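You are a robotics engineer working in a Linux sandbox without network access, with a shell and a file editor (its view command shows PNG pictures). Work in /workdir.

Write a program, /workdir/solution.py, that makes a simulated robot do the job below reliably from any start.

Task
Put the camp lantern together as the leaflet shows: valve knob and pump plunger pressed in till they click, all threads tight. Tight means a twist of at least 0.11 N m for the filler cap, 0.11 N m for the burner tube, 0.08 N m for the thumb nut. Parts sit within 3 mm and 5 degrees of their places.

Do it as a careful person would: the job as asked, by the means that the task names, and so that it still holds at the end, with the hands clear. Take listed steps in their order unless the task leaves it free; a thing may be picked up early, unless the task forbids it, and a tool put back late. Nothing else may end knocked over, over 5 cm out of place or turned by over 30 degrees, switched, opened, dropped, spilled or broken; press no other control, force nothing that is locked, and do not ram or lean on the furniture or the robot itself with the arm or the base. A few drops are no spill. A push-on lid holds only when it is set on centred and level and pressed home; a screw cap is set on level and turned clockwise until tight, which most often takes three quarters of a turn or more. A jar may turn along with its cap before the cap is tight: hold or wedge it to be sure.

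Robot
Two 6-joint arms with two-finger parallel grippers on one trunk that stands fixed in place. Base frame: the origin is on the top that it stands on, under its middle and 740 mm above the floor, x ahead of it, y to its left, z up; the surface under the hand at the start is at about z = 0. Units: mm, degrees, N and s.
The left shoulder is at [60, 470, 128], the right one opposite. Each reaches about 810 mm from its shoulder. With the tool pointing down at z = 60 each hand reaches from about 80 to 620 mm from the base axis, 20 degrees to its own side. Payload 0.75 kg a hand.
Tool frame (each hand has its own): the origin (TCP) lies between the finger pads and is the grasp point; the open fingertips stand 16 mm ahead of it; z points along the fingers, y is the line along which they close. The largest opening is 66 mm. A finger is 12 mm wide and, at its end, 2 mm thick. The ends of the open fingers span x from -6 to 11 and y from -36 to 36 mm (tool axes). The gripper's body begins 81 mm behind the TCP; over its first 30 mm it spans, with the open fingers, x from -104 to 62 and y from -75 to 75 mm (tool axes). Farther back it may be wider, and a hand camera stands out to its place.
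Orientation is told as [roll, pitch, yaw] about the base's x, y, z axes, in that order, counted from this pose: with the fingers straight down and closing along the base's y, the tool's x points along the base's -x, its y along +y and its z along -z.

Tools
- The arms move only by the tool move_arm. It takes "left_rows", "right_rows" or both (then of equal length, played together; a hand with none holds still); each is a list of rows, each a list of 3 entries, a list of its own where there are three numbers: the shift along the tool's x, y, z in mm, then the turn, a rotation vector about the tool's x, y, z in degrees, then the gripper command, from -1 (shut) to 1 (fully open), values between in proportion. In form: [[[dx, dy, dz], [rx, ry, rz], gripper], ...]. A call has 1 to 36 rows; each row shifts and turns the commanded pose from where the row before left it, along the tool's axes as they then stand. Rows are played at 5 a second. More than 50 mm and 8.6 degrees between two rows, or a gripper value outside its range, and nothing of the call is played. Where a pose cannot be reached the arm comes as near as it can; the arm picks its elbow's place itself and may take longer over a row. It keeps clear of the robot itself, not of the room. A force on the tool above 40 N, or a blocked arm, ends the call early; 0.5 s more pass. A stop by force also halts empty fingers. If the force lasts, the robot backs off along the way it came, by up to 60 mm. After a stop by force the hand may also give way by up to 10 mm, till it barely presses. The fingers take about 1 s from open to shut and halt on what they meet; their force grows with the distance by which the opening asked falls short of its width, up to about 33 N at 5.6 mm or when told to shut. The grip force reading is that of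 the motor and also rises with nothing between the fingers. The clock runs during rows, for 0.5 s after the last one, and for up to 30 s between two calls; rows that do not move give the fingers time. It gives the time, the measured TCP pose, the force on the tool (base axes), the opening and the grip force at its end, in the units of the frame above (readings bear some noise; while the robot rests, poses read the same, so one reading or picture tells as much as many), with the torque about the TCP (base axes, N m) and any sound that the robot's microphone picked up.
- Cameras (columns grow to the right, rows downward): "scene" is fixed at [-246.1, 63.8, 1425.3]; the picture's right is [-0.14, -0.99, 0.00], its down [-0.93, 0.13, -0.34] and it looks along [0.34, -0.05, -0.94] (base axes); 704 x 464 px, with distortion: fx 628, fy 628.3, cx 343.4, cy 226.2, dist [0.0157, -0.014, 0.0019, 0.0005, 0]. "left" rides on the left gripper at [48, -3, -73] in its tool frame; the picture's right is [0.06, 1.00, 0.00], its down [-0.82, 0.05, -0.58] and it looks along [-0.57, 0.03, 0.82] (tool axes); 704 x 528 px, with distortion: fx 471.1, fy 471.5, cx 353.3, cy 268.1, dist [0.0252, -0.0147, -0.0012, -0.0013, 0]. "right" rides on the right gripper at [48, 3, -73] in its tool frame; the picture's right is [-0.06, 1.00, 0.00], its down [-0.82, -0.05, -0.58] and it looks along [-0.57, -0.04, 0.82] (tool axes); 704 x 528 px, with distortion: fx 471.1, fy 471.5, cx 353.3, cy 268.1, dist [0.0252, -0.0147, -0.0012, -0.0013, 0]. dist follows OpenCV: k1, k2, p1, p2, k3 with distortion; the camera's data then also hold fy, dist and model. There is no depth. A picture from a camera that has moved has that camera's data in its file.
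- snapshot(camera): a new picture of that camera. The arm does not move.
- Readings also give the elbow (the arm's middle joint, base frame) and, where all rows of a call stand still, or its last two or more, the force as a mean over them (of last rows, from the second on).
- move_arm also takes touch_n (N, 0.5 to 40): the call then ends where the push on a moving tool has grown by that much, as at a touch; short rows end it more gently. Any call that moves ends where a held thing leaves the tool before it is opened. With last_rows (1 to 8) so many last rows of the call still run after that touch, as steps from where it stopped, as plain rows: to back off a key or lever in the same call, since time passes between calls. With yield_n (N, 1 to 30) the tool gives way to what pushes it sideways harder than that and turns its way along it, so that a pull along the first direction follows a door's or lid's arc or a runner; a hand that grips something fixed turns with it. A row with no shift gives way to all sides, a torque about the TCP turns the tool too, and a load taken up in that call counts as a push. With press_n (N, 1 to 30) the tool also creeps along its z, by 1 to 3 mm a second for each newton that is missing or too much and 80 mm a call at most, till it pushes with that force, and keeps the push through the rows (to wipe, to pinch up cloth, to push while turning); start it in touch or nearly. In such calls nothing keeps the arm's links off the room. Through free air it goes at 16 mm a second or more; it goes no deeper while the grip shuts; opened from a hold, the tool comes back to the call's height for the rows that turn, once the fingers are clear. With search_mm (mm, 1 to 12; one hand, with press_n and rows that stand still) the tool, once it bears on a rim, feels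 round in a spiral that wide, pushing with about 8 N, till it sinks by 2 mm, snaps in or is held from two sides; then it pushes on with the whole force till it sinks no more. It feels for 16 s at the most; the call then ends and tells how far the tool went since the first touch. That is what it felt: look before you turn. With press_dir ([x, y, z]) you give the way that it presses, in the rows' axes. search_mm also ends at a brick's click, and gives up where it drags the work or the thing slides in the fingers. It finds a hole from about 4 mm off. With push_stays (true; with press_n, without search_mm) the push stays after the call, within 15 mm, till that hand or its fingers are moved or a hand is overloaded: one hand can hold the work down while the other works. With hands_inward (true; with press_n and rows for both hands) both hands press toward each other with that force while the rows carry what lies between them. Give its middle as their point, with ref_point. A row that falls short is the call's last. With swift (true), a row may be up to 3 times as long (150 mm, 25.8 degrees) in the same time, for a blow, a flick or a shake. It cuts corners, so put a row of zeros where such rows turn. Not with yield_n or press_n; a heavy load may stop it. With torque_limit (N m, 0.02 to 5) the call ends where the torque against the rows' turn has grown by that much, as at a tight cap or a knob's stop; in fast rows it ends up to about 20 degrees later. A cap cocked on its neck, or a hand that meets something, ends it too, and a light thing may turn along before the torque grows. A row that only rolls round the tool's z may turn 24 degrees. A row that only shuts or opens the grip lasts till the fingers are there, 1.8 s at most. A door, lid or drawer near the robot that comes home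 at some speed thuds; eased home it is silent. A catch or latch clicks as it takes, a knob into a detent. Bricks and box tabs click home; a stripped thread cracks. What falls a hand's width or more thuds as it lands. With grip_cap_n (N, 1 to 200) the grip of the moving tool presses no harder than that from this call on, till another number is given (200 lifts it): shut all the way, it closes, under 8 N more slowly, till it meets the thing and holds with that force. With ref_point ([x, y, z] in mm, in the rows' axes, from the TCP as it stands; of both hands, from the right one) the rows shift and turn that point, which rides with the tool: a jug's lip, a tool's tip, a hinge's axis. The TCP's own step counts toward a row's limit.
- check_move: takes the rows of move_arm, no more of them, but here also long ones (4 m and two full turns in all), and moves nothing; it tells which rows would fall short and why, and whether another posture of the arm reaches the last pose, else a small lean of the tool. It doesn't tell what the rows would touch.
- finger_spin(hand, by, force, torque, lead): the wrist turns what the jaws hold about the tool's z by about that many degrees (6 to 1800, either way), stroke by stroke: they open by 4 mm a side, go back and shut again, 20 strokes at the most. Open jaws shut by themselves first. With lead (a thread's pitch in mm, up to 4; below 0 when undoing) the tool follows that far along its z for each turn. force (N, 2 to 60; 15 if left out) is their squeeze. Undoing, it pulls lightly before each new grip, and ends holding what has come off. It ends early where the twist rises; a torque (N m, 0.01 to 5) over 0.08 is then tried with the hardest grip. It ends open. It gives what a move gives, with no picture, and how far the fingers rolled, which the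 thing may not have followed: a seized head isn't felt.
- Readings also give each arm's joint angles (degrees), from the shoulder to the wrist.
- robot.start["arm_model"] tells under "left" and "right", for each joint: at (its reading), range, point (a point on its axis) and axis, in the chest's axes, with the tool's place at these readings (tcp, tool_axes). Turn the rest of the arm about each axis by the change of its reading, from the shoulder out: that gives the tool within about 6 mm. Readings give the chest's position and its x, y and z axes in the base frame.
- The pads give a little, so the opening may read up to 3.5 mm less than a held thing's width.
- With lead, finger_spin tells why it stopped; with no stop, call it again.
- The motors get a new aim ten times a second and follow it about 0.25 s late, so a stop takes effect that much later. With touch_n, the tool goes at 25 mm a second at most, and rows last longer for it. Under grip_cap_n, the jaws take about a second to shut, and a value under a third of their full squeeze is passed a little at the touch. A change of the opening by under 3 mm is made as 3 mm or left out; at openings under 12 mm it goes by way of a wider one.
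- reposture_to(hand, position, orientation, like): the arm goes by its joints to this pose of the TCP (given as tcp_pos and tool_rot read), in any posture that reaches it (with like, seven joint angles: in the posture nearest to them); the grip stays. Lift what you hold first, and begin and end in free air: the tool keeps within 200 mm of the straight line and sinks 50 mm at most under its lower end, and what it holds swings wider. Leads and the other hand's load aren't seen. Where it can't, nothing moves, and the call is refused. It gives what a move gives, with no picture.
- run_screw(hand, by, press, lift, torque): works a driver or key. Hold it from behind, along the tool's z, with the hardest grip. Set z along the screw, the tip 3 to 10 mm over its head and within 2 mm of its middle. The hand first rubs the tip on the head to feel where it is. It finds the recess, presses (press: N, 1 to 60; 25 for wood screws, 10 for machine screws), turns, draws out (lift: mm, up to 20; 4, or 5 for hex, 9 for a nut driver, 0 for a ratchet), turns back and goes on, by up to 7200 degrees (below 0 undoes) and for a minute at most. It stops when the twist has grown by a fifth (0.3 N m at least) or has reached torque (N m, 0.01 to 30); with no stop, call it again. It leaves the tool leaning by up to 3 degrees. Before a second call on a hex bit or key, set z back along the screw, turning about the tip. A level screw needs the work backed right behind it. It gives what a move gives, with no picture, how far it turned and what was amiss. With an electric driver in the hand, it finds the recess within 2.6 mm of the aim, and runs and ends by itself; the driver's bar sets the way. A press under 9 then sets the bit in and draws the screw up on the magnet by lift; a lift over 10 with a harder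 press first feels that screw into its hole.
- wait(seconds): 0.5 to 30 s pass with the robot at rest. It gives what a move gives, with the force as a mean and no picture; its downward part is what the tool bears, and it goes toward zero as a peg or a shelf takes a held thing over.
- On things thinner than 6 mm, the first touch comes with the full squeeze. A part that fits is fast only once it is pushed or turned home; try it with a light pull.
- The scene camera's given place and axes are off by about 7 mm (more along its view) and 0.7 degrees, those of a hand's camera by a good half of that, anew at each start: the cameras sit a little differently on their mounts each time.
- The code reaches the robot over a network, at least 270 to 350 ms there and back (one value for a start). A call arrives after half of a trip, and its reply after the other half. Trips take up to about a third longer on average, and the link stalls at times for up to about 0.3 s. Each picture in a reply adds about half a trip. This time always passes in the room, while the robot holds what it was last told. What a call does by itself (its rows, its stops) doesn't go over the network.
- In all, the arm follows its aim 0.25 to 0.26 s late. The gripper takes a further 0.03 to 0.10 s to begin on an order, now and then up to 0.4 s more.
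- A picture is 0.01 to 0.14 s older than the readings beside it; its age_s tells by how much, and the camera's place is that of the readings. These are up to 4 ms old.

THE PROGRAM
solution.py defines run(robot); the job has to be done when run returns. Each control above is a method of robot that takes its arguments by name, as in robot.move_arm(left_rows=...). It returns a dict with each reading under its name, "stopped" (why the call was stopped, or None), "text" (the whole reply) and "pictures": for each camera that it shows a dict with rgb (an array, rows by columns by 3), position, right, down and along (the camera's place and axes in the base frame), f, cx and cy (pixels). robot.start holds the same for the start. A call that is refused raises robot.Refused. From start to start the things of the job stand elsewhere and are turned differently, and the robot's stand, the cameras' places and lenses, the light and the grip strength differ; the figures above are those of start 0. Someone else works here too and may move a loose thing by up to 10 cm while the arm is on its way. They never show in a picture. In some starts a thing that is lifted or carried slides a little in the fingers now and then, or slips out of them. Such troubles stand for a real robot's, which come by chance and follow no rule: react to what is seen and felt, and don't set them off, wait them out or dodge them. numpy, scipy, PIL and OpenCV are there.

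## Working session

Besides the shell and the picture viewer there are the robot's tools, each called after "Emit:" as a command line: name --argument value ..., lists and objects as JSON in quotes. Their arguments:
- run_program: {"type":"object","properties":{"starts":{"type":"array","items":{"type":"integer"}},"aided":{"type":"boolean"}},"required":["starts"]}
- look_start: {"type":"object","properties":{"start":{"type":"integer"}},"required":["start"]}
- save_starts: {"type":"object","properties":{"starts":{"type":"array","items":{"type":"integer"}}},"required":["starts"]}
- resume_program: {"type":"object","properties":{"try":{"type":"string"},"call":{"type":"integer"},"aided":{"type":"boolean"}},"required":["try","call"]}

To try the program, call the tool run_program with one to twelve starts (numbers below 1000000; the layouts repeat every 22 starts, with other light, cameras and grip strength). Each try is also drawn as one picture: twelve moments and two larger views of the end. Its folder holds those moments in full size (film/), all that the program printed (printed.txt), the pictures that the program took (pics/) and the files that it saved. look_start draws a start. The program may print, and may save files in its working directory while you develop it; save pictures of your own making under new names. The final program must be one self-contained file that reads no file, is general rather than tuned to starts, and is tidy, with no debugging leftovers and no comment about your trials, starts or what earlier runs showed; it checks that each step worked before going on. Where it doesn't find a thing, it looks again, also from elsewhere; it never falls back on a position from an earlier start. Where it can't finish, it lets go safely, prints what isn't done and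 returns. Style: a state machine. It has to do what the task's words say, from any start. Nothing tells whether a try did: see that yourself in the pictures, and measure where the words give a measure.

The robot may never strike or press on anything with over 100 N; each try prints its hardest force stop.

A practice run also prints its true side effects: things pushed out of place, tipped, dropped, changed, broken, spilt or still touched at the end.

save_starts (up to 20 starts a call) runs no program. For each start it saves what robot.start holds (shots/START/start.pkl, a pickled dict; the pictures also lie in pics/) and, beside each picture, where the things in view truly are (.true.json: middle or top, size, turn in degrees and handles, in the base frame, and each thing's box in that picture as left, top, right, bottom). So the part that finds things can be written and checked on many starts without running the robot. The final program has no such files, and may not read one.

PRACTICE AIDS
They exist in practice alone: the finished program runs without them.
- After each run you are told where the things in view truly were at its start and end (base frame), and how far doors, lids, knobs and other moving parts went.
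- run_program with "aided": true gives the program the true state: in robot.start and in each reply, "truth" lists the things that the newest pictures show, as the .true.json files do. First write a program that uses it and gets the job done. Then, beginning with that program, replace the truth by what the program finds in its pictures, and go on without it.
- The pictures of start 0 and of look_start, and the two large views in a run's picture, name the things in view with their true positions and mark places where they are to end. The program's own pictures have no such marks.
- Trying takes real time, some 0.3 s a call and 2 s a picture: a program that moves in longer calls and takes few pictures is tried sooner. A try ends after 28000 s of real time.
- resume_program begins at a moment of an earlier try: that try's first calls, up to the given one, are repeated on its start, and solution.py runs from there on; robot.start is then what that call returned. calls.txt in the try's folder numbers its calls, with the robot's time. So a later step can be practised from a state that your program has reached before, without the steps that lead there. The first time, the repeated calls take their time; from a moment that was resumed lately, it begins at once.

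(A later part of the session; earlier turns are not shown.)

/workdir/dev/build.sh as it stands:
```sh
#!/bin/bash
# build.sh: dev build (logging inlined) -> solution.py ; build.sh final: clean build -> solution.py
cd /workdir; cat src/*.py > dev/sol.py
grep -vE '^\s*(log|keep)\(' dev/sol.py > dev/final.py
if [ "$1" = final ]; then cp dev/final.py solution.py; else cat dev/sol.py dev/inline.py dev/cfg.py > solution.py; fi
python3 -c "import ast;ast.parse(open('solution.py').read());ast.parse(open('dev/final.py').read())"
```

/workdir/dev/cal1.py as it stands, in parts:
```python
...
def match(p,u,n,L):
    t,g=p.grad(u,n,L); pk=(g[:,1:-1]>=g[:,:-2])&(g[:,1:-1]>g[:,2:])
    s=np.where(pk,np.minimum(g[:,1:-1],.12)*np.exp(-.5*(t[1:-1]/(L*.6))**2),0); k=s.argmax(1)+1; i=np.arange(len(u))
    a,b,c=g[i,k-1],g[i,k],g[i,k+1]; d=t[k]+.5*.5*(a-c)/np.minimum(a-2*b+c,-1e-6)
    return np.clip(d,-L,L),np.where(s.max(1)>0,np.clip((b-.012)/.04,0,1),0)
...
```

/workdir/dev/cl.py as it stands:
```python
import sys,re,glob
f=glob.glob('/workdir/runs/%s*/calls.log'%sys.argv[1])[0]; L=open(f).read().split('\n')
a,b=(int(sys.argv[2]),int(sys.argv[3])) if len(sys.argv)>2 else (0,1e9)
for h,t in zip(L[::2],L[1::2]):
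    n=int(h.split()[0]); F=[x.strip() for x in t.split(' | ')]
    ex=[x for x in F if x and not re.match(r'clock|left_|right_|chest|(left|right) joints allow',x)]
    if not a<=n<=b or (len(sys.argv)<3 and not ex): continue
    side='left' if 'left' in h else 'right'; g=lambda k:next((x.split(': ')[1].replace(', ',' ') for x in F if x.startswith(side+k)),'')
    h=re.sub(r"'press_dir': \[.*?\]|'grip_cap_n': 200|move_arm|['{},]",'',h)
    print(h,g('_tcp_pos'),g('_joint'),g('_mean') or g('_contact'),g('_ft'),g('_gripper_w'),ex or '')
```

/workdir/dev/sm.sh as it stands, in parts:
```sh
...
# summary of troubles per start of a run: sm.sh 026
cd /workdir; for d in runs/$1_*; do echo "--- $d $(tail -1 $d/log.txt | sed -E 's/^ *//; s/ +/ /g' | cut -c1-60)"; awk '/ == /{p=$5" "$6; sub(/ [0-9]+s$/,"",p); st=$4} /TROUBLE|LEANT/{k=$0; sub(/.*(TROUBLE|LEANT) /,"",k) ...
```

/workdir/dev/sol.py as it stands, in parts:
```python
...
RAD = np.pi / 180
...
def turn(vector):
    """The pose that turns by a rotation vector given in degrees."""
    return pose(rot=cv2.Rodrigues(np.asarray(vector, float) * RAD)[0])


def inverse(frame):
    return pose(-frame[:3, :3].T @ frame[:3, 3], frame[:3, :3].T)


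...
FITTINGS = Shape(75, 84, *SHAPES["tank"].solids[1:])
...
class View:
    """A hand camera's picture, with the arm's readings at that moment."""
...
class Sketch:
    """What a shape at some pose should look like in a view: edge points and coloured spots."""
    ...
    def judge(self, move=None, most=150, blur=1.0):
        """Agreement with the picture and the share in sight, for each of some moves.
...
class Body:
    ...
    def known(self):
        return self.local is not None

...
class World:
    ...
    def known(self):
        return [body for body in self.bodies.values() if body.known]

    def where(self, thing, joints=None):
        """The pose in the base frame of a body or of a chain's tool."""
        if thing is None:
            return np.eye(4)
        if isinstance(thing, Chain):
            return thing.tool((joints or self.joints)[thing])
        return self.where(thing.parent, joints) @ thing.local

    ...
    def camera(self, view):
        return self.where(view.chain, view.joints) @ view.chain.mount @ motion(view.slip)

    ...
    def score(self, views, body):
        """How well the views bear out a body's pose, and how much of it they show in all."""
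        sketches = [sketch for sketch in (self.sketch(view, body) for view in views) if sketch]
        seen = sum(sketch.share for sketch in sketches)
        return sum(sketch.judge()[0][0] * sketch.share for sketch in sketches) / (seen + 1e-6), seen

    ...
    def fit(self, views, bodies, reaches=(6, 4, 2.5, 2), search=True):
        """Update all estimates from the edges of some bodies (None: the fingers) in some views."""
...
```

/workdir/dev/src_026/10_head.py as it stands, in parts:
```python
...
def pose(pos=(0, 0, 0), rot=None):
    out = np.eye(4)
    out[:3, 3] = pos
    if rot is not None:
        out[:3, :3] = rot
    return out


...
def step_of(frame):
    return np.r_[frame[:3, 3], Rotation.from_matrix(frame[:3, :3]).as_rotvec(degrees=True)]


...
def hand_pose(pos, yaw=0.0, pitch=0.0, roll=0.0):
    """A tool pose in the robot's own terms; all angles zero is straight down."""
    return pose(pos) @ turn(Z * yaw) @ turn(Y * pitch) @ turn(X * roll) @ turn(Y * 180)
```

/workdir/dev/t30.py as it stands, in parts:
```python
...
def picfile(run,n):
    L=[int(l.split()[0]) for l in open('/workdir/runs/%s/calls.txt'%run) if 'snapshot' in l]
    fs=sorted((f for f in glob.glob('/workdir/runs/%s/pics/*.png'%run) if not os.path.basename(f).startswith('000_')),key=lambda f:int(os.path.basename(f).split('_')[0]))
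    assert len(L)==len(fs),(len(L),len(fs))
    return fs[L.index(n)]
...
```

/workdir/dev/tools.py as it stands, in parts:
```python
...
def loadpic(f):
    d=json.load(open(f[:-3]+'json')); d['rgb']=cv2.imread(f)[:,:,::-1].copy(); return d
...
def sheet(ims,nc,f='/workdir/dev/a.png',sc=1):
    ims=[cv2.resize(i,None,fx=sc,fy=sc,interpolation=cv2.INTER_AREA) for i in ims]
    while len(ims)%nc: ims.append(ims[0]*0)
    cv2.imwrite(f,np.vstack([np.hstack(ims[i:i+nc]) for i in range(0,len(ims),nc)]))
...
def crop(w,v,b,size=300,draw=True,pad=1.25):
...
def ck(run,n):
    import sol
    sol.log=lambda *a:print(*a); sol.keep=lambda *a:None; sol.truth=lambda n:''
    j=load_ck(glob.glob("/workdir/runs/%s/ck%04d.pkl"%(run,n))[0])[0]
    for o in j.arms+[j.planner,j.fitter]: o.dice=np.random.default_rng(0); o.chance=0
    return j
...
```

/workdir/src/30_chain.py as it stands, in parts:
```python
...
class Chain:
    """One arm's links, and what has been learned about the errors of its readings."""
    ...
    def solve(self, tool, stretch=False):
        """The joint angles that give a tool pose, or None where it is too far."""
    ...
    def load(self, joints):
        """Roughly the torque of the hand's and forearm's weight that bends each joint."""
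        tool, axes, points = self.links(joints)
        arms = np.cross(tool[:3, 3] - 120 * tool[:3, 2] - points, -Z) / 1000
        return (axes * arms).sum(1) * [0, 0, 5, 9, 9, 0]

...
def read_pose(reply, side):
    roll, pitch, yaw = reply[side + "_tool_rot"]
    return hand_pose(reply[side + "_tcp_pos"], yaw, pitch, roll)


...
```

```bash
cd /workdir; cat dev/t30.py | head -40; sed -n 1,94p dev/../src/40_view.py; ls runs/029_start82/pics | head -5; sed -n 215,260p src/50_world.py
```

```text
from tools import *
def picfile(run,n):
    L=[int(l.split()[0]) for l in open('/workdir/runs/%s/calls.txt'%run) if 'snapshot' in l]
    fs=sorted((f for f in glob.glob('/workdir/runs/%s/pics/*.png'%run) if not os.path.basename(f).startswith('000_')),key=lambda f:int(os.path.basename(f).split('_')[0]))
    assert len(L)==len(fs),(len(L),len(fs))
    return fs[L.index(n)]
if __name__=='__main__':
  ims=[]
  for run,n in (('026_start57',947),('026_start57',201),('026_start46',74),('026_start57',377)):
    job=ck(run,n); w=job.world; r,l=job.arms
    f=picfile(run,n); print(f)
    v=View(loadpic(f),l.chain,w.joints,w.openings)
    w.fit([v],[b for b in w.known() if not b.held])
    back=inverse(w.camera(v))@r.tool
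    c=v.project(carry(back,[0,0,-35.])); k=4.0*back[2,3]/v.focal[0]
    M=np.array([[k,0,330-k*c[0]],[0,k,300-k*c[1]]])
    im=cv2.warpAffine((255*(v.image.clip(0,255)/255)**.5).astype(np.uint8)[:,:,::-1].copy(),M,(660,600),flags=cv2.INTER_CUBIC)
    P=np.array([(1 + x * min(7 + 0.27 * b, 27), s * (r.opening / 2 + y * min(3 + 0.32 * b, 21)), 16 - b) for b in range(0, 95, 2) for x in (-1, 1) for y in (0, 1) for s in (-1, 1)])
    for x in v.project(carry(back,P))@M[:,:2].T+M[:,2]: cv2.circle(im,(int(x[0]),int(x[1])),1,(255,0,255),-1)
    print(unit(inverse(back)[:3,3]))
    ims.append(cv2.rotate(im,cv2.ROTATE_180))
  sheet(ims,2)
# --------------------------------------------------------------------- pictures

def finger_corners(opening, sign):
    """One finger's outline as its camera sees it, from the far root round the tip to the near root."""
    corners = np.array([(-24.2, 6.6, -50), (-0.7, 0, 14.83), (9.2, 0, 14.83), (9.2, 1.77, 14.83),
                        (21.3, 28.2, -45)])
    return (corners + Y * (opening / 2 - 0.08)) * [1, sign, 1]


def finger_edges(opening):
    points, directions = [], []
    for sign in (-1, 1):
        far_root, far_tip, near_tip, outer_tip, near_root = finger_corners(opening, sign)
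        for start, end, shares in ((far_root, far_tip, np.linspace(0.35, 0.96, 40)),
                                   (far_tip, near_tip, np.linspace(0.15, 0.85, 14)),
                                   (outer_tip, near_root, np.linspace(0.04, 0.45, 30))):
            points.append(start + shares[:, None] * (end - start))
            directions.append(np.tile(unit(end - start), (len(shares), 1)))
    return np.vstack(points), np.vstack(directions)


def ramp(values, low, high):
    return np.clip((values - low) / (high - low), 0, 1)


class View:
    """A hand camera's picture, with the arm's readings at that moment."""

    def __init__(self, picture, chain, joints, openings):
        self.chain, self.opening, self.openings = chain, openings[chain], dict(openings)
        self.joints = {**joints, chain: chain.solve(camera_pose(picture) @ inverse(chain.given_mount), stretch=True)}
        self.focal = np.array([picture["f"], picture.get("fy", picture["f"])])
        self.centre = np.array([picture["cx"], picture["cy"]])
        self.size = np.array(picture["rgb"].shape[1::-1])
        self.image = cv2.GaussianBlur(self.undistorted(picture), (0, 0), 0.8)
        self.slip = np.zeros(6)
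        self.mask_fingers()
        self.grains = {}
        self.colours = self.colour_maps()

    def undistorted(self, picture):
        matrix = np.vstack([np.c_[np.diag(self.focal), self.centre], Z])
        maps = cv2.initUndistortRectifyMap(matrix, np.array(picture.get("dist", np.zeros(5))), None,
                                           matrix, tuple(self.size.tolist()), cv2.CV_32FC1)
        return cv2.remap(picture["rgb"].astype(np.float32), *maps, cv2.INTER_CUBIC,
                         borderMode=cv2.BORDER_REPLICATE).clip(0, 255)

    def project(self, points):
        """Pixels of points that are told in the camera's frame."""
        return points[..., :2] / np.maximum(points[..., 2:], 1) * self.focal + self.centre

    def finger_outline(self):
        """Points on the fingers' outlines, their pixels and the outward normals there."""
        points, directions = finger_edges(self.opening)
        back = inverse(self.chain.mount)
        pixels = self.project(carry(back, points))
        normals = unit(self.project(carry(back, points + 0.1 * directions)) - pixels)[:, ::-1] * [-1, 1]
        return points, pixels, normals * -np.sign(points[:, 1:2])

    def mask_fingers(self):
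        self.free = np.zeros(self.image.shape[:2], np.int8)
        self.free[6:-6, 6:-6] = 1
        for sign in (-1, 1):
            outline = self.project(carry(inverse(self.chain.mount), finger_corners(self.opening, sign)))
            ends = [outline[i] + 1500 * unit(outline[i] - outline[j]) for i, j in ((4, 3), (0, 1))]
            outline = np.vstack([outline, ends]).round().astype(np.int32)
            cv2.fillPoly(self.free, [outline], 0)
            cv2.polylines(self.free, [outline], True, 0, 9)

    def index(self, pixels):
        spots = np.clip(np.rint(pixels), 0, self.size - 1).astype(np.int32)
        return spots[..., 1] * self.size[0] + spots[..., 0]

    def shows(self, pixels):
        return self.free.ravel()[self.index(pixels)] > 0

    def grain(self, blur):
        """Each pixel's edge direction at twice its angle, as a vector up to 127 long on a clear edge."""
        if blur not in self.grains:
            level = cv2.blur(self.image.mean(2), (5, 5))[..., None] + 20
            gx, gy = (cv2.Sobel(self.image, cv2.CV_32F, dx, 1 - dx) / (8 * level) for dx in (1, 0))
            xx, xy, yy = (cv2.GaussianBlur((a * b).mean(2), (0, 0), blur)
                          for a, b in ((gx, gx), (gx, gy), (gy, gy)))
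            floor = 0.008 ** 2 + 3 * np.median(xx + yy)
            vectors = np.dstack([xx - yy, 2 * xy]) * (127 / (xx + yy + floor))[..., None]
            self.grains[blur] = np.rint(vectors).astype(np.int8).reshape(-1, 2)
        return self.grains[blur]

    def colour_maps(self):
        """For each colour letter, how well each pixel agrees with it, from 0 to 1."""
        logs = np.log(cv2.GaussianBlur(self.image, (0, 0), 1.0) + 8)
        warm, cool, light = logs[..., 0] - logs[..., 1], logs[..., 2] - logs[..., 1], logs[..., 1]
        grey = (abs(warm - 0.02) < 0.12) & (abs(cool + 0.08) < 0.16) & (light > np.log(95))
        if grey.mean() > 0.03:
000_left.json
000_left.png
000_right.json
000_right.png
000_scene.json
                self.restore(saved, change)
                for view, slip in zip(views, change[self.size:].reshape(-1, 6)):
                    view.slip = slip
            search = False
        cov = np.linalg.inv(information)[:self.size, :self.size]
        self.cov = (cov + cov.T) / 2


@dataclass
class Match:
    """Points of a body's edges and the picture's edges that they belong to."""
    view: View
    body: Body
    points: np.ndarray
    targets: np.ndarray
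    normals: np.ndarray
    weights: np.ndarray

    def equations(self, seen_at, softness):
        points = carry(seen_at, self.points)
        misses = ((self.view.project(points) - self.targets) * self.normals).sum(1)
        weights = self.weights / (1 + (misses / softness) ** 2) ** 2
        weights *= 3 * min(1, 60 / len(points))     # neighbours err together
        slopes = pixel_slopes(self.view, points, self.normals)
        return slopes.T @ (slopes * weights[:, None]), slopes.T @ (weights * misses)


def matched(view, body, points, pixels, normals, reach):
    if len(points) < 10:
        return None
    shifts, weights = view.find_edges(pixels, normals, reach)
    return Match(view, body, points, pixels + normals * shifts[:, None], normals, weights)


def pixel_slopes(view, points, normals):
    """How far pixels move along their normals with a small motion told in the camera's frame."""
    along = np.c_[normals, -(normals * points[:, :2]).sum(1) / points[:, 2]] * view.focal[0] / points[:, 2:]
    return np.c_[along, np.cross(points, along) * RAD]


def in_front(view, shape, seen_at, extra=0.0):
    middle = carry(seen_at, shape.middle)
    margin = (shape.bound + extra) * view.focal[0] / max(middle[2], 1)
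    return middle[2] > 30 and (abs(view.project(middle) - view.size / 2) < view.size / 2 + margin).all()
```

```bash
cd /workdir; dev/build.sh >/dev/null; cat > dev/t40.py <<'E'
from tools import *
from t30 import picfile
import sol
def views_at(run,job,ns):
    out=[]
    for n in ns:
        f=picfile(run,n); ch=[a.chain for a in job.arms if a.side in f.split('_')[-1]][0]
        out.append(View(loadpic(f),ch,job.world.joints,job.world.openings))
    return out
if __name__=='__main__':
    run='029_start82'
    job=ck(run,191); w=job.world; t=job.tank
    V=views_at(run,job,[194,196,198])
    fr=w.where(t); y0=np.arctan2(fr[1,0],fr[0,0])/RAD; print(y0)
    for v in V:
        w.fit([v],[b for b in w.known() if not b.held]); print(w.score([v],t))
        S=[np.multiply(*Sketch(v,FITTINGS,inverse(w.camera(v))@w.where(t)@turn(Z*(yaw-y0)),spacing=3).judge(blur=1.8))[0] for yaw in range(-60,40,4)]
        print((100*np.array(S)).round().astype(int))
    sheet([crop(w,v,t,400) for v in V],3)
E
cd dev; python t40.py
```

```text
-14.896764638200219
(np.float64(0.6110051026993386), np.float64(0.4126126126126126))
[ 0  0  0  0  0  0  0  1 10 19  9 -1 -7 -4 -2  3  6  1  3  3  3  2 -3  1  1]
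(np.float64(0.5471369983478491), np.float64(0.40384615384615385))
[0 0 0 0 0 1 0 1 0 0 1 0 0 0 0 0 0 0 0 0 0 0 0 0 1]
(np.float64(0.5552494728864561), np.float64(0.4293286219081272))
[ 0  0  0  0  1  0  0  1 11 18  3 -3  0  0  0  0  0  0  1  1  0  1  0  0  0]
```

View /workdir/dev/a.png

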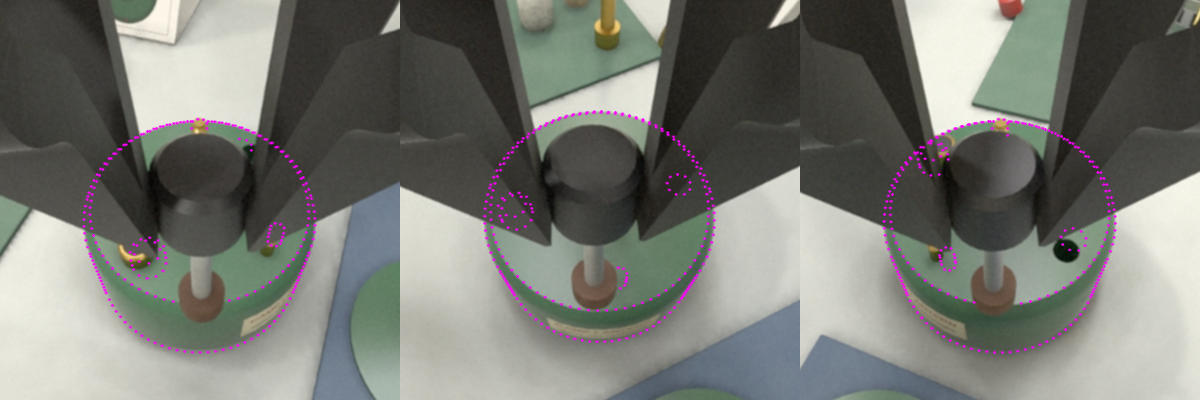

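```bash
cd /workdir; awk '$1>=330 && $1<=362' runs/029_start74/log.txt | grep -Ev "route|post|sink|pivot" | sed -E 's/^ *//; s/ +/ /g' | cut -c1-170 | head -30; echo; awk '$1>=170 && $1<=200' runs/029_start71/log.txt | grep -Ev "route|post|sink" | sed -E 's/^ *//; s/ +/ /g' | cut -c1-170 | head -20; echo;  awk '$1>=118 && $1<=170' runs/029_start69/log.txt | grep -Ev "route|post|sink" | sed -E 's/^ *//; s/ +/ /g' | cut -c1-170 | head -24
```

```text
332 608s lowered [1.1 0.1 7.2 2.2]
334 608s track filler cap 1 (0.66 0.70) (1.25 2.71)
334 608s entered [0.3 0.2 7.4 0.5] [338.0, -162.0] z[77.0, 97.0] y-11.0 t0 [335.0, -109.0] z[0.0, 140.0] y95.0 t0
338 615s inserted [0.2 -0.2 3.8 0.7] [338.0, -162.0] z[74.0, 93.0] y-11.0 t0 [334.0, -109.0] z[0.0, 140.0] y94.0 t0
338 615s == tighten filler cap 675s
339 619s stroke 120.62 True -0.07 0.05 ()
339 619s == snug filler cap 679s
342 622s snug (0.59 0.80 0.63) True ()
342 622s == leave filler cap 682s
346 629s == check filler cap 686s
348 629s track filler cap 1 (0.76 0.04) (2.00 3.09)
348 629s track filler cap 4 (0.75 0.23) (2.00 2.94)
348 629s !! TROUBLE the lantern is not where it was
348 629s == recover filler cap 690s
348 629s == plan filler cap 690s
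355 647s try tank 0.35 0.84 [357.4 -120.1 70.0] 0.01
355 647s search tank 3 True [351.0, -109.0] z[0.0, 140.0] y72.0 t0
355 647s leg filler cap right 2.83 [-0.0 0.0 20.0 0.0 180.0 0.0] rest False
355 647s == approach filler cap 704s
357 653s track filler cap 1 (0.81) (1.00)
357 653s == pick filler cap 708s
359 656s track filler cap 1 (0.71) (1.00)

171 314s track valve knob 1 (0.47 0.63) (1.29 1.74)
171 314s track valve knob 4 (0.41 0.64) (1.30 1.74)
171 314s aligned [0.5 0.1] [0.8 0.4 18.4 4.2] [321.0, -141.0] z[89.0, 109.0] y-46.0 t0
178 324s lowered [0.2 -0.2 13.5 3.5]
180 324s pivot (2 1 15 33 43 59 35 35 27 17 15) 0
180 324s track valve knob 1 (0.29 0.62) (1.30 1.73)
180 324s track valve knob 4 (0.31 0.62) (1.31 1.73)
180 324s !! TROUBLE it is not in the fingers as it should be
180 324s == recover valve knob 429s
183 330s pivot (7 6 23 24 32 55 27 26 14 9 8) 0
183 330s track valve knob 1 (0.71) (0.61)
184 333s == plan valve knob 437s
184 333s == deliver valve knob 437s
186 336s track valve knob 1 (0.70) (0.61)
186 336s == carry valve knob 441s
188 344s == insert valve knob 446s
190 344s track valve knob 1 (0.52 0.68) (1.14 1.93)
190 344s track valve knob 4 (0.48 0.68) (1.17 1.93)
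193 347s track valve knob 1 (0.49 0.69) (1.15 1.91)
193 347s track valve knob 4 (0.51 0.69) (1.17 1.91)

119 235s == check pump plunger 360s
121 235s track pump plunger 1 (0.72 0.63) (0.76 1.11)
121 235s checked [-0.7 -0.9 -1.1 1.5] [393.0, -120.0] z[15.0, 90.0] y33.0 t0 [340.0, -127.0] z[0.0, 140.0] y7.0 t0
121 235s == plan valve knob 363s
121 235s leg valve knob left 8.17 [-0.0 0.0 24.0 0.0 180.0 0.0] [215.0 -15.0 0.0] False
121 235s == approach valve knob 364s
124 244s track valve knob 1 (0.87) (1.00)
124 244s == pick valve knob 369s
126 247s track valve knob 1 (0.01) (1.00)
126 247s track valve knob 4 (0.01) (1.00)
126 247s !! TROUBLE it is gone from under the hand
126 247s == recover valve knob 372s
129 254s == plan valve knob 375s
133 262s search valve knob 2 False [90.0, 141.0] z[0.0, 20.0] y52.0 t0
134 266s search valve knob 0 False [90.0, 141.0] z[0.0, 20.0] y52.0 t0
169 323s search valve knob 17 False [90.0, 141.0] z[0.0, 20.0] y52.0 t0
169 323s !! TROUBLE the valve knob is not to be seen
169 323s == recover valve knob 435s
169 323s == plan valve knob 435s
```

```bash
cd /workdir; cat src/60_room.py
```

```text
# -------------------------------------------------------------------- free space

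# The hand behind its fingers, as boxes (low corner, high corner) in the tool's frame.
HAND_BOXES = np.array([[(-30, -76, -112), (30, 76, -77)],        # rail
                       [(-42, -42, -235), (42, 42, -100)],       # motor and wrist
                       [(-120, -38, -160), (-30, 38, -102)],     # large camera
                       [(30, -16, -106), (62, 16, -72)]])        # small camera
FOREARM_RADIUS = 42.0
HAND_CORNERS = np.array([corner for box in HAND_BOXES for corner in itertools.product(*box.T)], float)


def finger_section(behind):
    """A finger's half width and its thickness at some distance behind its tip."""
    return np.minimum(6.5 + 0.32 * behind, 29), np.minimum(2.5 + 0.37 * behind, 24)


def hand_distance(points, opening):
    """A lower bound on the distance from the hand, for points told in the tool's frame."""
    x, y, z = np.ascontiguousarray(points.T)
    outward, behind = abs(y) - opening / 2, 16 - z
    wide, thick = finger_section(behind)
    gaps = np.maximum.reduce([-outward, -behind, behind - 100, outward - thick, abs(x - 1) - wide])
    for middle, half in zip(HAND_BOXES.mean(1), np.ptp(HAND_BOXES, axis=1) / 2):
        gaps = np.minimum(gaps, np.maximum.reduce([abs(at - m) - h for at, m, h in zip((x, y, z), middle, half)]))
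    return gaps


def hand_corners(opening):
    fingers = [(x, sign * (opening / 2 + y), z) for sign in (-1, 1)
               for x, y, z in ((-6, 1, 16), (9, 1, 16), (-27, 24, -50), (29, 24, -50))]
    return np.vstack([fingers, HAND_CORNERS])


def hand_skin(opening):
    """Points spread over the hand, in the tool's frame."""
    fingers = [(1 + x * wide, sign * (opening / 2 + y * thick), 16 - behind)
               for behind in range(0, 95, 5) for wide, thick in [finger_section(behind)]
               for x in (-1, 0, 1) for y in (0, 1) for sign in (-1, 1)]
    boxes = [list(itertools.product(*(np.linspace(a, b, 2 + int((b - a) / 25)) for a, b in box.T)))
             for box in HAND_BOXES]
    return np.vstack([fingers, *boxes])


@dataclass
class Hand:
    """A hand as something that blocks the other hand's view."""
    opening: float

    def hides(self, eye, points):
        rays = points[:, None] + unit(eye - points)[:, None] * np.geomspace(1, 200, 28)[:, None]
        return (hand_distance(rays.reshape(-1, 3), self.opening).reshape(len(points), 28) < 0.5).any(1)


class Room:
    """What a hand has to keep clear of, as the world model has it now."""

    AMPLE = 25.0

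    def __init__(self, world, close_to=(), without=(), extra=np.zeros((0, 3))):
        standing = [body for body in world.known() if not body.held and body not in without]
        clouds = [np.c_[carry(world.where(body), body.shape.hull),
                        np.full(len(body.shape.hull), 0 if body in close_to else 3)]
                  for body in standing if not body.shape.flat]
        extra = np.vstack([extra, world.pegs])
        cloud = np.vstack([np.c_[extra, np.full(len(extra), 2)], *clouds])
        cloud = cloud[np.argsort(cloud[:, 2])]
        self.cloud, self.heights, self.margins = cloud[:, :3].copy(), cloud[:, 2].copy(), cloud[:, 3]
        self.boards = [(inverse(world.where(body)), body.shape) for body in standing if body.shape.flat]
        self.tank = world.middle(world["tank"])[:2] if world["tank"] in standing else np.full(2, np.inf)
        self.posts = np.array([(0, 0)] + [chain.shoulder[:2] for chain in world.slots])
        # The leaflet leans back from behind the green board and the parts that lie round it.
        behind = [world.middle(body)[0] + (170 if body.shape.flat else 18)
                  for body in world.known() if not body.held and world.middle(body)[1] > -60]
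        self.leaflet_foot = max(behind + [450])

    def floor(self, spots):
        """The height of what a thing would stand on at each of some spots."""
        return np.max([70.0 * (norm(spots - self.tank, axis=1) < 69)] + [
            shape.height * (shape.rim_distance(carry(back, np.c_[spots, np.zeros(len(spots))])) < 0)
            for back, shape in self.boards], axis=0)

    def leeway(self, spots):
        """How far spots on the table are from any thing, and from any board's edge."""
        edges = [abs(shape.rim_distance(carry(back, np.c_[spots, np.zeros(len(spots))]))) for back, shape in self.boards]
        return cKDTree(self.cloud[:, :2]).query(spots)[0], np.min([np.full(len(spots), np.inf), *edges], axis=0)

    def furniture_distance(self, points):
        x, y, z = points.T
        leaflet = np.max([(self.leaflet_foot - x) * 0.94 + z * 0.34, -130 - y, z - 290], axis=0)
        posts = norm(points[:, None, :2] - self.posts, axis=2) - (100, 75, 75)
        boards = [shape.distance(carry(back, points)).min() for back, shape in self.boards
                  if z.min() < shape.height + self.AMPLE]
        return min(z.min(), leaflet.min(), posts.min(), y.min() + 610, self.AMPLE, *boards)

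    def forearm_distance(self, elbow, wrist):
        lowest = min(elbow[2], wrist[2]) - FOREARM_RADIUS - self.AMPLE
        points, bone = self.cloud[np.searchsorted(self.heights, lowest):] - elbow, wrist - elbow
        shares = np.clip(points @ bone / (bone @ bone), 0, 1)
        return norm(points - shares[:, None] * bone, axis=1).min(initial=np.inf) - FOREARM_RADIUS

    def clearance(self, chain, tool, opening, held=None):
        """How far an arm with its hand at a pose, and what it holds, is from touching anything."""
        corners = hand_corners(opening)
        if held is not None:
            corners = np.vstack([corners, carry(held.local, thinned(held.shape.hull, 80))])
        corners = carry(tool, corners)
        low, high = corners.min(0) - self.AMPLE, corners.max(0) + self.AMPLE
        first = np.searchsorted(self.heights, low[2])
        x, y, _ = self.cloud[first:].T
        near = first + np.flatnonzero((x > low[0]) & (x < high[0]) & (y > low[1]) & (y < high[1]))
        gap = min(self.furniture_distance(corners), self.forearm_distance(*chain.forearm(tool)))
        if len(near):
            points = carry(inverse(tool), self.cloud[near])
            gap = min(gap, (hand_distance(points, opening) - self.margins[near]).min())
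            if held is not None:
                gap = min(gap, held.shape.outer_distance(carry(inverse(held.local), points)).min())
        return gap
```

```bash
cd /workdir; awk '$1>=359 && $1<=420' runs/029_start74/log.txt | grep -Ev "route|post|sink|pivot| track " | sed -E 's/^ *//; s/ +/ /g' | cut -c1-170 | head -30; python dev/cl.py 029_start74 336 346 | cut -c1-260
```

```text
368 669s gripped 28.90 [0.2 -0.2 0.4 -0.1 0.3 0.1]
368 669s == tighten filler cap 717s
369 675s stroke 325.25 False -0.00 0.05 ()
369 675s == tighten filler cap 721s
374 683s regrip [-0.1 0.0 2.7 0.3] [333.0, -160.0] z[73.0, 92.0] y22.0 t0 [350.0, -110.0] z[0.0, 140.0] y71.0 t0
381 694s gripped 28.60 [-0.4 -0.6 1.2 0.3 0.0 -0.0]
382 700s stroke 639.01 False 0.02 0.03 ()
382 700s == tighten filler cap 740s
387 709s regrip [0.0 0.1 1.2 0.5] [332.0, -162.0] z[71.0, 90.0] y67.0 t0 [349.0, -112.0] z[0.0, 140.0] y71.0 t0
397 723s gripped 28.90 [0.5 -0.6 -0.0 0.1 0.2 -0.0]
398 726s stroke 743.70 True -0.15 0.04 ()
398 726s == snug filler cap 758s
401 730s snug (0.16 0.47 0.42) True ()
401 730s == leave filler cap 761s
405 736s == check filler cap 765s
406 736s checked [-0.1 -0.5 0.2 0.3] [332.0, -162.0] z[70.0, 89.0] y-34.0 t0 [349.0, -111.0] z[0.0, 140.0] y71.0 t0
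406 736s == plan tank 767s
406 736s == plan steel collar 767s
406 736s leg steel collar left 9.51 [-3.5 0.0 40.1 0.0 150.0 0.0] rest False
406 736s == approach steel collar 767s
409 744s == pick steel collar 772s
415 754s gripped 54.70 [0.4 -0.7 0.5 -0.4 0.1 -0.9]
416 756s == deliver steel collar 779s
417 756s == carry steel collar 781s
419 766s == insert steel collar 787s
336  right_rows: 2  [344.2 -171.1 91.8] [48.3 17.2 0.0 93.5 -3.9 73.3 -44.4] [-0.9 -3.3 7.1] [0.29 -0.22 -0.02] 27.9 
337  right_rows: 2  [344.3 -171.0 91.9] [48.3 17.3 0.0 93.3 -3.9 73.6 -44.4] [-4.5 -6.6 10.4] [0.26 -0.44 0.06] 27.9 
338  right_rows: 2  [344.3 -171.0 91.9] [48.2 17.4 0.0 93.3 -3.9 73.6 -44.5] [-5.0 -5.8 13.1] [0.23 -0.36 0.03] 27.9 
339  right_rows: 14  press_n: 3  torque_limit: 0.1 [338.9 -164.9 90.7] [49.0 17.8 0.0 92.9 -3.1 73.9 76.0] [0.9 5.0 3.4] [0.1 -0.05 -0.07] 28.2 ['stopped in row 11 (right hand): the torque grew by the amount asked; the commanded pose is now the measured one']
340  right_rows: 1  press_n: 3  [337.5 -161.9 90.5] [49.2 17.8 0.0 92.9 -2.6 73.5 82.9] [-1.4 6.4 1.7] [0.02 -0.45 0.68] 27.9 
341  right_rows: 1  press_n: 3  [336.3 -159.8 91.0] [49.5 17.7 0.0 92.9 -2.6 73.3 92.0] [-4.0 4.2 3.6] [0.43 -0.6 0.9] 27.9 
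342  right_rows: 1  press_n: 3  [337.0 -158.4 91.1] [49.6 17.7 0.0 92.9 -2.6 72.8 102.3] [1.5 10.2 4.7] [-0.05 -0.54 0.72] 27.9 
343  right_rows: 1  [337.8 -160.8 91.7] [49.4 17.7 0.0 92.8 -2.9 73.4 103.4] [0.6 7.9 -5.3] [0.46 -0.42 0.58] 27.9 
344  right_rows: 3  [337.6 -162.6 94.1] [49.3 17.4 0.0 92.9 -2.9 73.8 104.3] [1.8 9.39 -0.05] [0.24 -0.46 0.36] 37.1 
345  right_rows: 5  [341.3 -168.9 126.6] [48.5 15.5 0.0 89.2 -3.2 79.9 106.7] [-1.3 -0.5 -6.9] [0.22 -0.11 -0.01] 37.7 
346  right_rows: 3  [341.4 -168.9 127.7] [48.5 15.4 0.0 89.0 -3.2 80.1 106.8] [0.01 0.1 -6.32] [0.15 -0.21 0.06] 66.0 
```

View /workdir/start0/pics/000_scene.png

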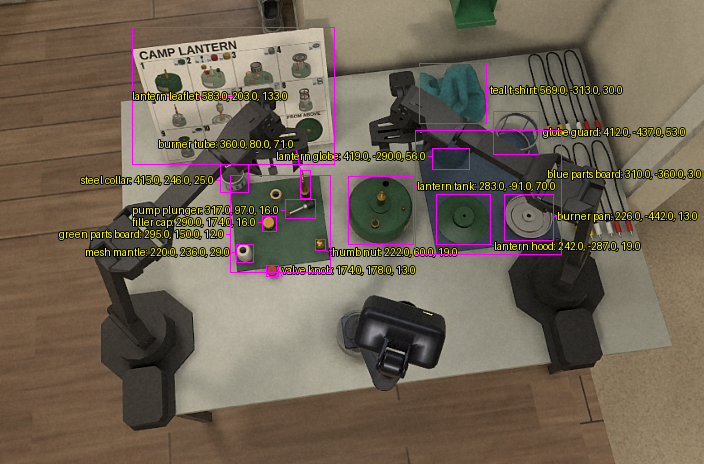

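```bash
cd /workdir; sed -n 1,118p src/30_chain.py | grep -n -A28 "def joints_for\|def __init__" | head -90; python - <<'E'
import json,glob
import numpy as np
P={}
for st in range(22):
    for c in ['scene','left','right']:
        for t in json.load(open(f'/workdir/shots/{st}/pics/000_{c}.true.json'))['things']: P.setdefault(t['name'],{})[st]=t['centre'][:2]
for n,v in P.items():
    a=np.array(list(v.values())); print(n,len(a),a.min(0),a.max(0))
E
```

```text
14:    def __init__(self, start, side):
15-        model = start["arm_model"][side]
16-        points = np.array(model["point"])[JOINTS]
17-        self.side = side
18-        self.shoulder = points[1] + start["chest position"]
19-        self.upper, self.fore = norm(points[2] - points[1]), norm(points[4] - points[2])
20-        self.hand = norm(model["tcp"] - points[4])
21-        rise = points[2] - points[1]
22-        self.lean = np.arctan2(rise[2], np.hypot(*rise[:2])) + model["at"][1] * RAD
23-        mirror = np.sign(model["axis"][0][2])
24-        self.signs = np.array([mirror, 1, 1, mirror, 1, mirror])
25-        self.low, self.high = np.array(model["range"])[JOINTS].T
26-        # The shoulder stays off the robot's body, and neither elbow nor wrist is stretched out.
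27-        self.low = np.maximum(self.low, [-180, -180, 18, -120, 16, -180])
28-        self.high = np.minimum(self.high, [76, 180, 180, 120, 180, 180])
29-        self.given_mount = inverse(read_pose(start, side)) @ camera_pose(start["pictures"][side])
30-        self.errors = np.r_[np.zeros(15), -0.1]
31-
32-    def links(self, joints):
33-        """The tool's pose, and each joint's axis and a point on it."""
34-        a = joints * self.signs
35-        plane = turn(Z * a[0])[:3, :3]
36-        slope = self.lean - a[1] * RAD
37-        elbow = self.shoulder + plane @ [np.cos(slope), 0, np.sin(slope)] * self.upper
38-        fore = plane @ turn(Y * (a[1] + a[2] - 90))[:3, :3]
39-        wrist = elbow + fore[:, 0] * self.fore
40-        rolled = fore @ turn(X * a[3])[:3, :3]
41-        flange = rolled @ turn(Y * a[4])[:3, :3] @ turn(X * a[5])[:3, :3]
42-        axes = np.array([Z, plane[:, 1], plane[:, 1], fore[:, 0], rolled[:, 1], flange[:, 0]])
--
95:    def joints_for(self, tool, margin=4.0):
96-        """The readings at which the tool is truly at a pose, or None where it can't be."""
97-        true = self.solve(pose(-self.errors[12:15]) @ tool)
98-        if true is None:
99-            return None
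100-        joints = true - self.offsets(true)
101-        margins = margin * np.array([0.4, 1, 2, 1, 1, 1])
102-        return joints if (joints > self.low + margins).all() and (joints < self.high - margins).all() else None
103-
104-    @property
105-    def mount(self):
106-        return self.given_mount @ motion(self.errors[:6])
107-
108-
109-def read_pose(reply, side):
110-    roll, pitch, yaw = reply[side + "_tool_rot"]
111-    return hand_pose(reply[side + "_tcp_pos"], yaw, pitch, roll)
112-
113-
114-def camera_pose(picture):
115-    u, _, vt = np.linalg.svd(np.array([picture[axis] for axis in ("right", "down", "along")]).T)
116-    return pose(picture["position"], u @ vt)
117-
118-
lantern tank 22 [ 234. -106.] [401.   7.]
steel collar 22 [355. 145.] [467. 353.]
burner pan 22 [ 226. -472.] [ 309. -334.]
mesh mantle 22 [220. -16.] [509. 247.]
lantern globe 22 [ 304. -350.] [ 464. -198.]
globe guard 22 [ 385. -472.] [ 461. -359.]
lantern hood 22 [ 175. -295.] [ 293. -186.]
filler cap 21 [167.  95.] [353. 243.]
valve knob 21 [169. 100.] [352. 238.]
pump plunger 22 [240. -44.] [473. 257.]
burner tube 22 [360.  80.] [410. 180.]
thumb nut 22 [201.  50.] [468. 235.]
green parts board 22 [295. 150.] [345. 250.]
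lantern leaflet 22 [575.  90.] [632. 315.]
blue parts board 22 [ 310. -375.] [ 370. -261.]
teal t-shirt 22 [ 569. -313.] [ 619. -213.]
```

```bash
cd /workdir; python - <<'E'
import pickle
S=pickle.load(open('shots/0/start.pkl','rb')); m=S['arm_model']['left']; print(m['range'],m['at'])
E
grep -h "fell short\|short" runs/025*/calls.log | cut -c1-500 | sed -E 's/clock.*//' | sort | uniq -c | sort -rn | head -5
cp solution.py dev/solution_keep.py
cat src/10_head.py src/30_chain.py > solution.py; cat >> solution.py <<'E'
def run(robot):
    out=open('probe.txt','w')
    for side,sg in (('left',1),('right',-1)):
        t0=read_pose(robot.start,side); ch=Chain(robot.start,side)
        for (x,y) in ((90,141),(70,200),(110,80),(130,30),(70,280),(150,0),(120,330),(150,420)) if sg>0 else ((80,240),(100,140)):
            for z in (20,):
              for lean in (0,15,30,45):
                for yaw in (-80,-150,-10):
                    # lean: the fingers point toward -x
                    goal=pose([x,sg*y,z])@turn(Y*lean)@hand_pose([0,0,0],sg*yaw)
                    mid=pose([0,0,120])@goal
                    rows=[[s[:3].tolist(),s[3:].tolist(),0.] for s in (step_of(inverse(t0)@mid),step_of(inverse(mid)@goal))]
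                    try: r=robot.check_move(**{side+'_rows':rows})['text']
                    except Exception as e: r='REF '+str(e)
                    q=ch.solve(goal)
                    out.write('%s %d %d lean %d yaw %d q %s: %s\n'%(side,x,y,lean,yaw,None if q is None else np.round(q).astype(int).tolist(),r.replace('\n',' | '))); out.flush()
E
grep -n "^JOINTS" src/*.py
```

```text
[[-175.0, 175.0], [-104.0, 70.0], [0.0, 0.0], [2.0, 178.0], [-175.0, 175.0], [-105.0, 126.0], [-175.0, 175.0]] [51.49, 15.19, 0.0, 67.02, -0.03, 98.47, 51.34]
      2    left hand would fall short: row 2 (row 2: the arm would meet the robot's body; short by 6.0 mm and 1.0 degrees; no clear posture reaches the last pose from here; it does with the tool turned by [-3.0, 15.0, 0.0] degrees about the base axes)
      2    left hand would fall short: row 2 (row 2: the arm would meet the robot's body; short by 13.0 mm and 2.0 degrees; no clear posture reaches the last pose from here; it does with the tool turned by [-3.0, 15.0, 0.0] degrees about the base axes)
      1    right hand would fall short: row 2 (row 2: the arm would meet the robot's body; short by 9.0 mm and 1.0 degrees; no clear posture reaches the last pose from here; it does with the tool turned by [-8.0, 13.0, 0.0] degrees about the base axes)
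      1    right hand would fall short: row 2 (row 2: the arm would meet the robot's body; short by 50.0 mm and 6.0 degrees; no clear posture reaches the last pose from here; it does with the tool turned by [24.0, 17.0, 5.0] degrees about the base axes)
      1    right hand would fall short: row 2 (row 2: the arm would meet the robot's body; short by 5.0 mm and 1.0 degrees; no clear posture reaches the last pose from here; it does with the tool turned by [-8.0, 13.0, 2.0] degrees about the base axes)
src/30_chain.py:3:JOINTS = [0, 1, 3, 4, 5, 6]            # the six that move, among the seven readings
```

Emit:
run_program --starts '[69]'

```text
start 69: the program ran to its end; ended at 38 s after 120 calls; force stops 0; side effects: none; picture: runs/030_start69/film.png
truly, at the start (base frame, mm): lantern tank middle [381.0, -106.0, 70.0], turned 6.0 degrees; steel collar middle [355.0, 210.0, 27.0], turned -90.0 degrees; burner pan middle [260.0, -472.0, 13.0], turned 179.0 degrees; mesh mantle middle [226.0, 247.0, 29.0], turned 84.0 degrees; lantern globe middle [380.0, -285.0, 56.0], turned -90.0 degrees; globe guard middle [402.0, -399.0, 53.0], turned 178.0 degrees; lantern hood middle [223.0, -293.0, 19.0], turned -98.0 degrees; filler cap middle [281.0, 156.0, 16.0], turned 75.0 degrees; valve knob middle [169.0, 199.0, 10.0], turned 52.0 degrees; pump plunger middle [328.0, 125.0, 16.0], turned 67.0 degrees; burner tube middle [360.0, 80.0, 71.0], turned -90.0 degrees; thumb nut middle [225.0, 80.0, 19.0], turned -90.0 degrees; green parts board middle [295.0, 150.0, 12.0], turned -90.0 degrees; lantern leaflet middle [575.0, 215.0, 133.0], turned -90.0 degrees; blue parts board middle [310.0, -360.0, 3.0], turned -90.0 degrees; teal t-shirt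 middle [569.0, -313.0, 30.0], its own corners (two of the hem, then the upper outer ends) [[577.0, -351.0, 4.0], [522.0, -338.0, 1.0], [565.0, -250.0, 1.0], [635.0, -375.0, 1.0]], the middle of its top edge [611.0, -315.0, 3.0], 20% lying open
truly, at the end (base frame, mm): lantern tank middle [381.0, -106.0, 70.0], turned 6.0 degrees; steel collar middle [355.0, 210.0, 27.0], turned -90.0 degrees; burner pan middle [260.0, -472.0, 13.0], turned 179.0 degrees; mesh mantle middle [226.0, 247.0, 29.0], turned 84.0 degrees; lantern globe middle [380.0, -285.0, 56.0], turned -90.0 degrees; globe guard middle [402.0, -399.0, 53.0], turned 178.0 degrees; lantern hood middle [223.0, -293.0, 19.0], turned -98.0 degrees; filler cap middle [281.0, 156.0, 16.0], turned 75.0 degrees; valve knob middle [169.0, 199.0, 10.0], turned 52.0 degrees; pump plunger middle [328.0, 125.0, 16.0], turned 67.0 degrees; burner tube middle [360.0, 80.0, 71.0], turned -90.0 degrees; thumb nut middle [225.0, 80.0, 19.0], turned -90.0 degrees; green parts board middle [295.0, 150.0, 12.0], turned -90.0 degrees; lantern leaflet middle [575.0, 215.0, 133.0], turned -90.0 degrees; blue parts board middle [310.0, -360.0, 3.0], turned -90.0 degrees; teal t-shirt middle [569.0, -313.0, 30.0], its own corners (two of the hem, then the upper outer ends) [[577.0, -351.0, 4.0], [522.0, -338.0, 1.0], [565.0, -250.0, 1.0], [635.0, -375.0, 1.0]], the middle of its top edge [611.0, -315.0, 3.0], 20% lying open
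```

```bash
cd /workdir; cp dev/solution_keep.py solution.py; python - <<'E'
import re,collections
T=collections.OrderedDict()
for l in open('runs/030_start69/probe.txt'):
    m=re.match(r'(\w+) (\d+) (\d+) lean (\d+) yaw (-?\d+) q (.*?): (.*)',l)
    s,x,y,le,ya,q,t=m.groups()
    j1=q.strip('[]').split(',')[0]
    r='ok' if 'fall short' not in t else ('B' if 'body' in t else 'X')+''.join(re.findall(r'row (\d) \(',t)[:1])+':'+re.findall(r'short by (\d+)',t)[0]
    T.setdefault((s,x,y),[]).append('%s/%s'%(j1,r))
for k,v in T.items(): print(k,' '.join(v))
E
head -2 runs/030_start69/probe.txt | cut -c1-500
```

```text
('left', '90', '141') 85/B:54 85/B:55 85/B:53 76/ok 76/ok 76/ok 68/ok 68/ok 68/ok 63/ok 63/ok 63/ok
('left', '70', '200') 88/B:66 88/B:66 88/B:65 77/B:5 77/B2:106 77/B:5 68/ok 68/ok 68/ok 61/ok 61/ok 61/ok
('left', '110', '80') 83/B:47 83/B:47 83/B:47 75/ok 75/ok 75/ok 69/ok 69/ok 69/ok 64/ok 64/ok 64/ok
('left', '130', '30') 81/B:39 81/B:38 81/B:38 75/ok 75/ok 75/ok 69/ok 69/ok 69/ok 64/ok 64/ok 64/ok
('left', '70', '280') 87/B:51 87/B:51 87/B:51 72/ok 72/ok 72/ok 60/ok 60/ok 60/ok 51/ok 51/ok 51/ok
('left', '150', '0') 79/B:25 79/B:25 79/B:26 73/ok 73/ok 73/ok 68/ok 68/ok 68/ok 64/ok 64/ok 64/ok
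('left', '120', '330') 67/ok 67/B2:56 67/B2:54 51/ok 51/B2:53 51/B2:52 41/ok 41/B2:49 41/B2:46 35/ok 35/B2:45 35/B2:37
('left', '150', '420') 29/B2:86 29/B2:84 29/B2:85 19/B2:86 19/B2:80 19/B2:85 15/B2:76 15/B2:77 15/B2:88 12/B2:100 12/B2:72 12/B2:86
('right', '80', '240') 85/B:45 85/B:43 85/B:45 73/ok 73/ok 73/ok 63/ok 63/ok 63/ok 55/ok 55/ok 55/ok
('right', '100', '140') 83/B:43 83/B:41 83/B:45 74/ok 74/ok 74/ok 67/ok 67/ok 67/ok 61/ok 61/ok 61/ok
left 90 141 lean 0 yaw -80 q [85, 9, 122, 0, 49, 5]: left hand would fall short: row 1, 2 (row 1: the arm would meet the robot's body; short by 54.0 mm and 17.0 degrees; no clear posture reaches the last pose from here; it does with the tool turned by [-3.0, 15.0, 0.0] degrees about the base axes)
left 90 141 lean 0 yaw -150 q [85, 9, 122, 0, 49, -65]: left hand would fall short: row 1, 2 (row 1: the arm would meet the robot's body; short by 55.0 mm and 32.0 degrees; no clear posture reaches the last pose from here; it does with the tool turned by [-7.0, 13.0, 0.0] degrees about the base axes)
```

```bash
cd /workdir; for f in runs/02[6-9]_*/log.txt; do awk -v f=$f '/ == /{p=$5" "$6} / stroke /{ if($5=="True" && $4<700) print f,p,$4,$6}' $f; done | cut -c6-; echo; grep -h -A1 "== check " runs/029*/log.txt >/dev/null; for p in "filler cap" "burner tube" "thumb nut"; do echo $p $(for f in runs/029_*/log.txt; do awk -v P="$p" '/ == /{p=$5" "$6} / checked /{ if(p==P) print $6}' $f; done); done; for f in runs/029_*/log.txt; do awk '/ == /{p=$5" "$6} / snug \(/{ if(p=="thumb nut") print $0}' $f | cut -c12-100; done
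```

```text
026_start48/log.txt filler cap 492.63 -0.06
026_start53/log.txt filler cap 269.25 -0.23
026_start53/log.txt filler cap 384.20 -0.03
026_start54/log.txt filler cap 384.38 -0.21
026_start54/log.txt filler cap 651.16 -0.05
026_start56/log.txt filler cap 270.54 -0.03
026_start56/log.txt filler cap 574.26 -0.25
026_start56/log.txt filler cap 687.71 -0.04
029_start73/log.txt filler cap 333.40 -0.01
029_start74/log.txt filler cap 120.62 -0.07
029_start77/log.txt filler cap 481.09 -0.02

filler cap -0.1 -0.2 -0.1 0.6 0.2 -0.1 0.1 -0.1 -0.0
burner tube -0.3 -0.6 0.2 -0.5 -0.2 -0.1 -0.1 -0.4 -0.3 0.1 0.0 -0.5 -0.3 -0.8 -0.4
thumb nut 1.5 1.0 1.3 1.7 1.4 2.0
 snug (0.04 -0.01 0.04) False ()
 snug (0.30 0.37 0.25) True ()
 snug (0.05 0.01 -0.01) False ()
 snug (0.08 0.27 0.29) True ()
 snug (-0.02 -0.00 0.01) False ()
 snug (-0.01 -0.01 0.01) False ()
 snug (0.37 0.13 0.26) True ()
 snug (0.03 0.05 0.05) False ()
 snug (-0.00 -0.02 0.03) False ()
 snug (0.35 0.08 0.20) True ()
 snug (0.00 0.03 0.02) False ()
 snug (0.29 0.04 0.23) True ()
 snug (0.04 0.03 0.03) False ()
 snug (0.01 0.03 0.00) False ()
 snug (0.33 0.33 0.23) True ()
```

```bash
cd /workdir; for s in 026_start53 026_start54 026_start56 029_start73 029_start77; do echo $s; awk '/ == /{p=$5" "$6} / snug \(| stroke | regrip | inserted | checked /{ if(p=="filler cap") print $0}' runs/$s/log.txt | sed -E 's/^ *//; s/ +/ /g; s/\] \[.* y(-?[0-9]+).0 t0$/] tank \1/' | cut -d' ' -f3- | cut -c1-90 | tr '\n' ';'; echo; done
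```

```text
026_start53
inserted [0.1 0.2 3.9 0.8] tank -163;stroke 140.00 False 0.03 0.05 ();regrip [0.3 0.2 3.1 0.4] tank -165;stroke 269.25 True -0.23 0.05 ();snug (-0.00 0.01 -0.02) ();stroke 384.20 True -0.03 0.05 ();snug (-0.01 0.03 0.01) ();regrip [0.3 0.1 1.5 0.3] tank -166;stroke 712.16 True -0.02 0.04 ();regrip [0.3 0.1 -0.2 0.2] tank -167;snug (0.40 0.41 0.26) ();checked [0.2 0.2 -0.3 0.7] tank -167;
026_start54
inserted [-0.8 0.8 3.6 0.8] tank -89;stroke 154.90 False 0.02 0.05 ();regrip [-0.1 0.5 3.2 0.2] tank -89;stroke 320.07 False -0.01 0.03 ();regrip [-0.0 0.5 2.5 0.2] tank -88;stroke 384.38 True -0.21 0.02 ();snug (0.04 0.05 0.08 0.05 0.04 0.03) ();stroke 621.16 False 0.02 0.02 ();regrip [0.0 0.5 0.9 0.3] tank -93;stroke 651.16 True -0.05 0.02 ();snug (0.04 0.16 0.22 0.22) ();checked [0.1 0.3 1.1 0.3] tank -92;
026_start56
inserted [0.8 -0.8 4.0 1.2] tank 167;stroke 122.36 False 0.07 0.05 ();regrip [0.4 -0.1 2.8 0.7] tank 165;stroke 270.54 True -0.03 0.04 ();snug (-0.01 0.00 -0.01) ();stroke 422.36 False 0.05 0.04 ();regrip [0.5 -0.3 0.9 0.6] tank 164;stroke 574.26 True -0.25 0.03 ();snug (0.01 -0.02 0.02) ();stroke 687.71 True -0.04 0.03 ();regrip [0.4 -0.1 -0.6 0.5] tank 164;snug (-0.00 0.09 0.14 0.18 0.20 0.35) ();checked [0.4 -0.2 -0.7 0.8] tank 164;
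029_start73
inserted [-1.2 0.2 4.3 2.6] tank -67;stroke 179.62 False -0.01 0.05 ();regrip [0.1 0.5 3.3 0.2] tank -67;stroke 333.40 True -0.01 0.03 ();snug (0.01 0.01 0.05) False ();stroke 480.59 False 0.05 0.03 ();regrip [0.0 0.6 1.7 0.1] tank -67;stroke 734.67 True -0.18 0.03 ();snug (0.38 0.18 0.31) True ();checked [-0.5 0.8 0.6 0.3] tank -68;
029_start77
inserted [-0.7 0.4 2.9 0.3] tank -82;stroke 160.41 False 0.01 0.05 ();regrip [-0.1 0.6 3.1 0.4] tank -82;stroke 444.19 False 0.02 0.03 ();regrip [0.1 0.4 1.6 0.3] tank -82;stroke 481.09 True -0.02 0.05 ();snug (-0.00 -0.00 0.05) False ();stroke 725.18 True -0.22 0.05 ();regrip [0.2 0.5 -0.0 0.1] tank -83;snug (0.20 0.41 0.14) True ();checked [-0.1 0.4 -0.1 0.0] tank -82;
```

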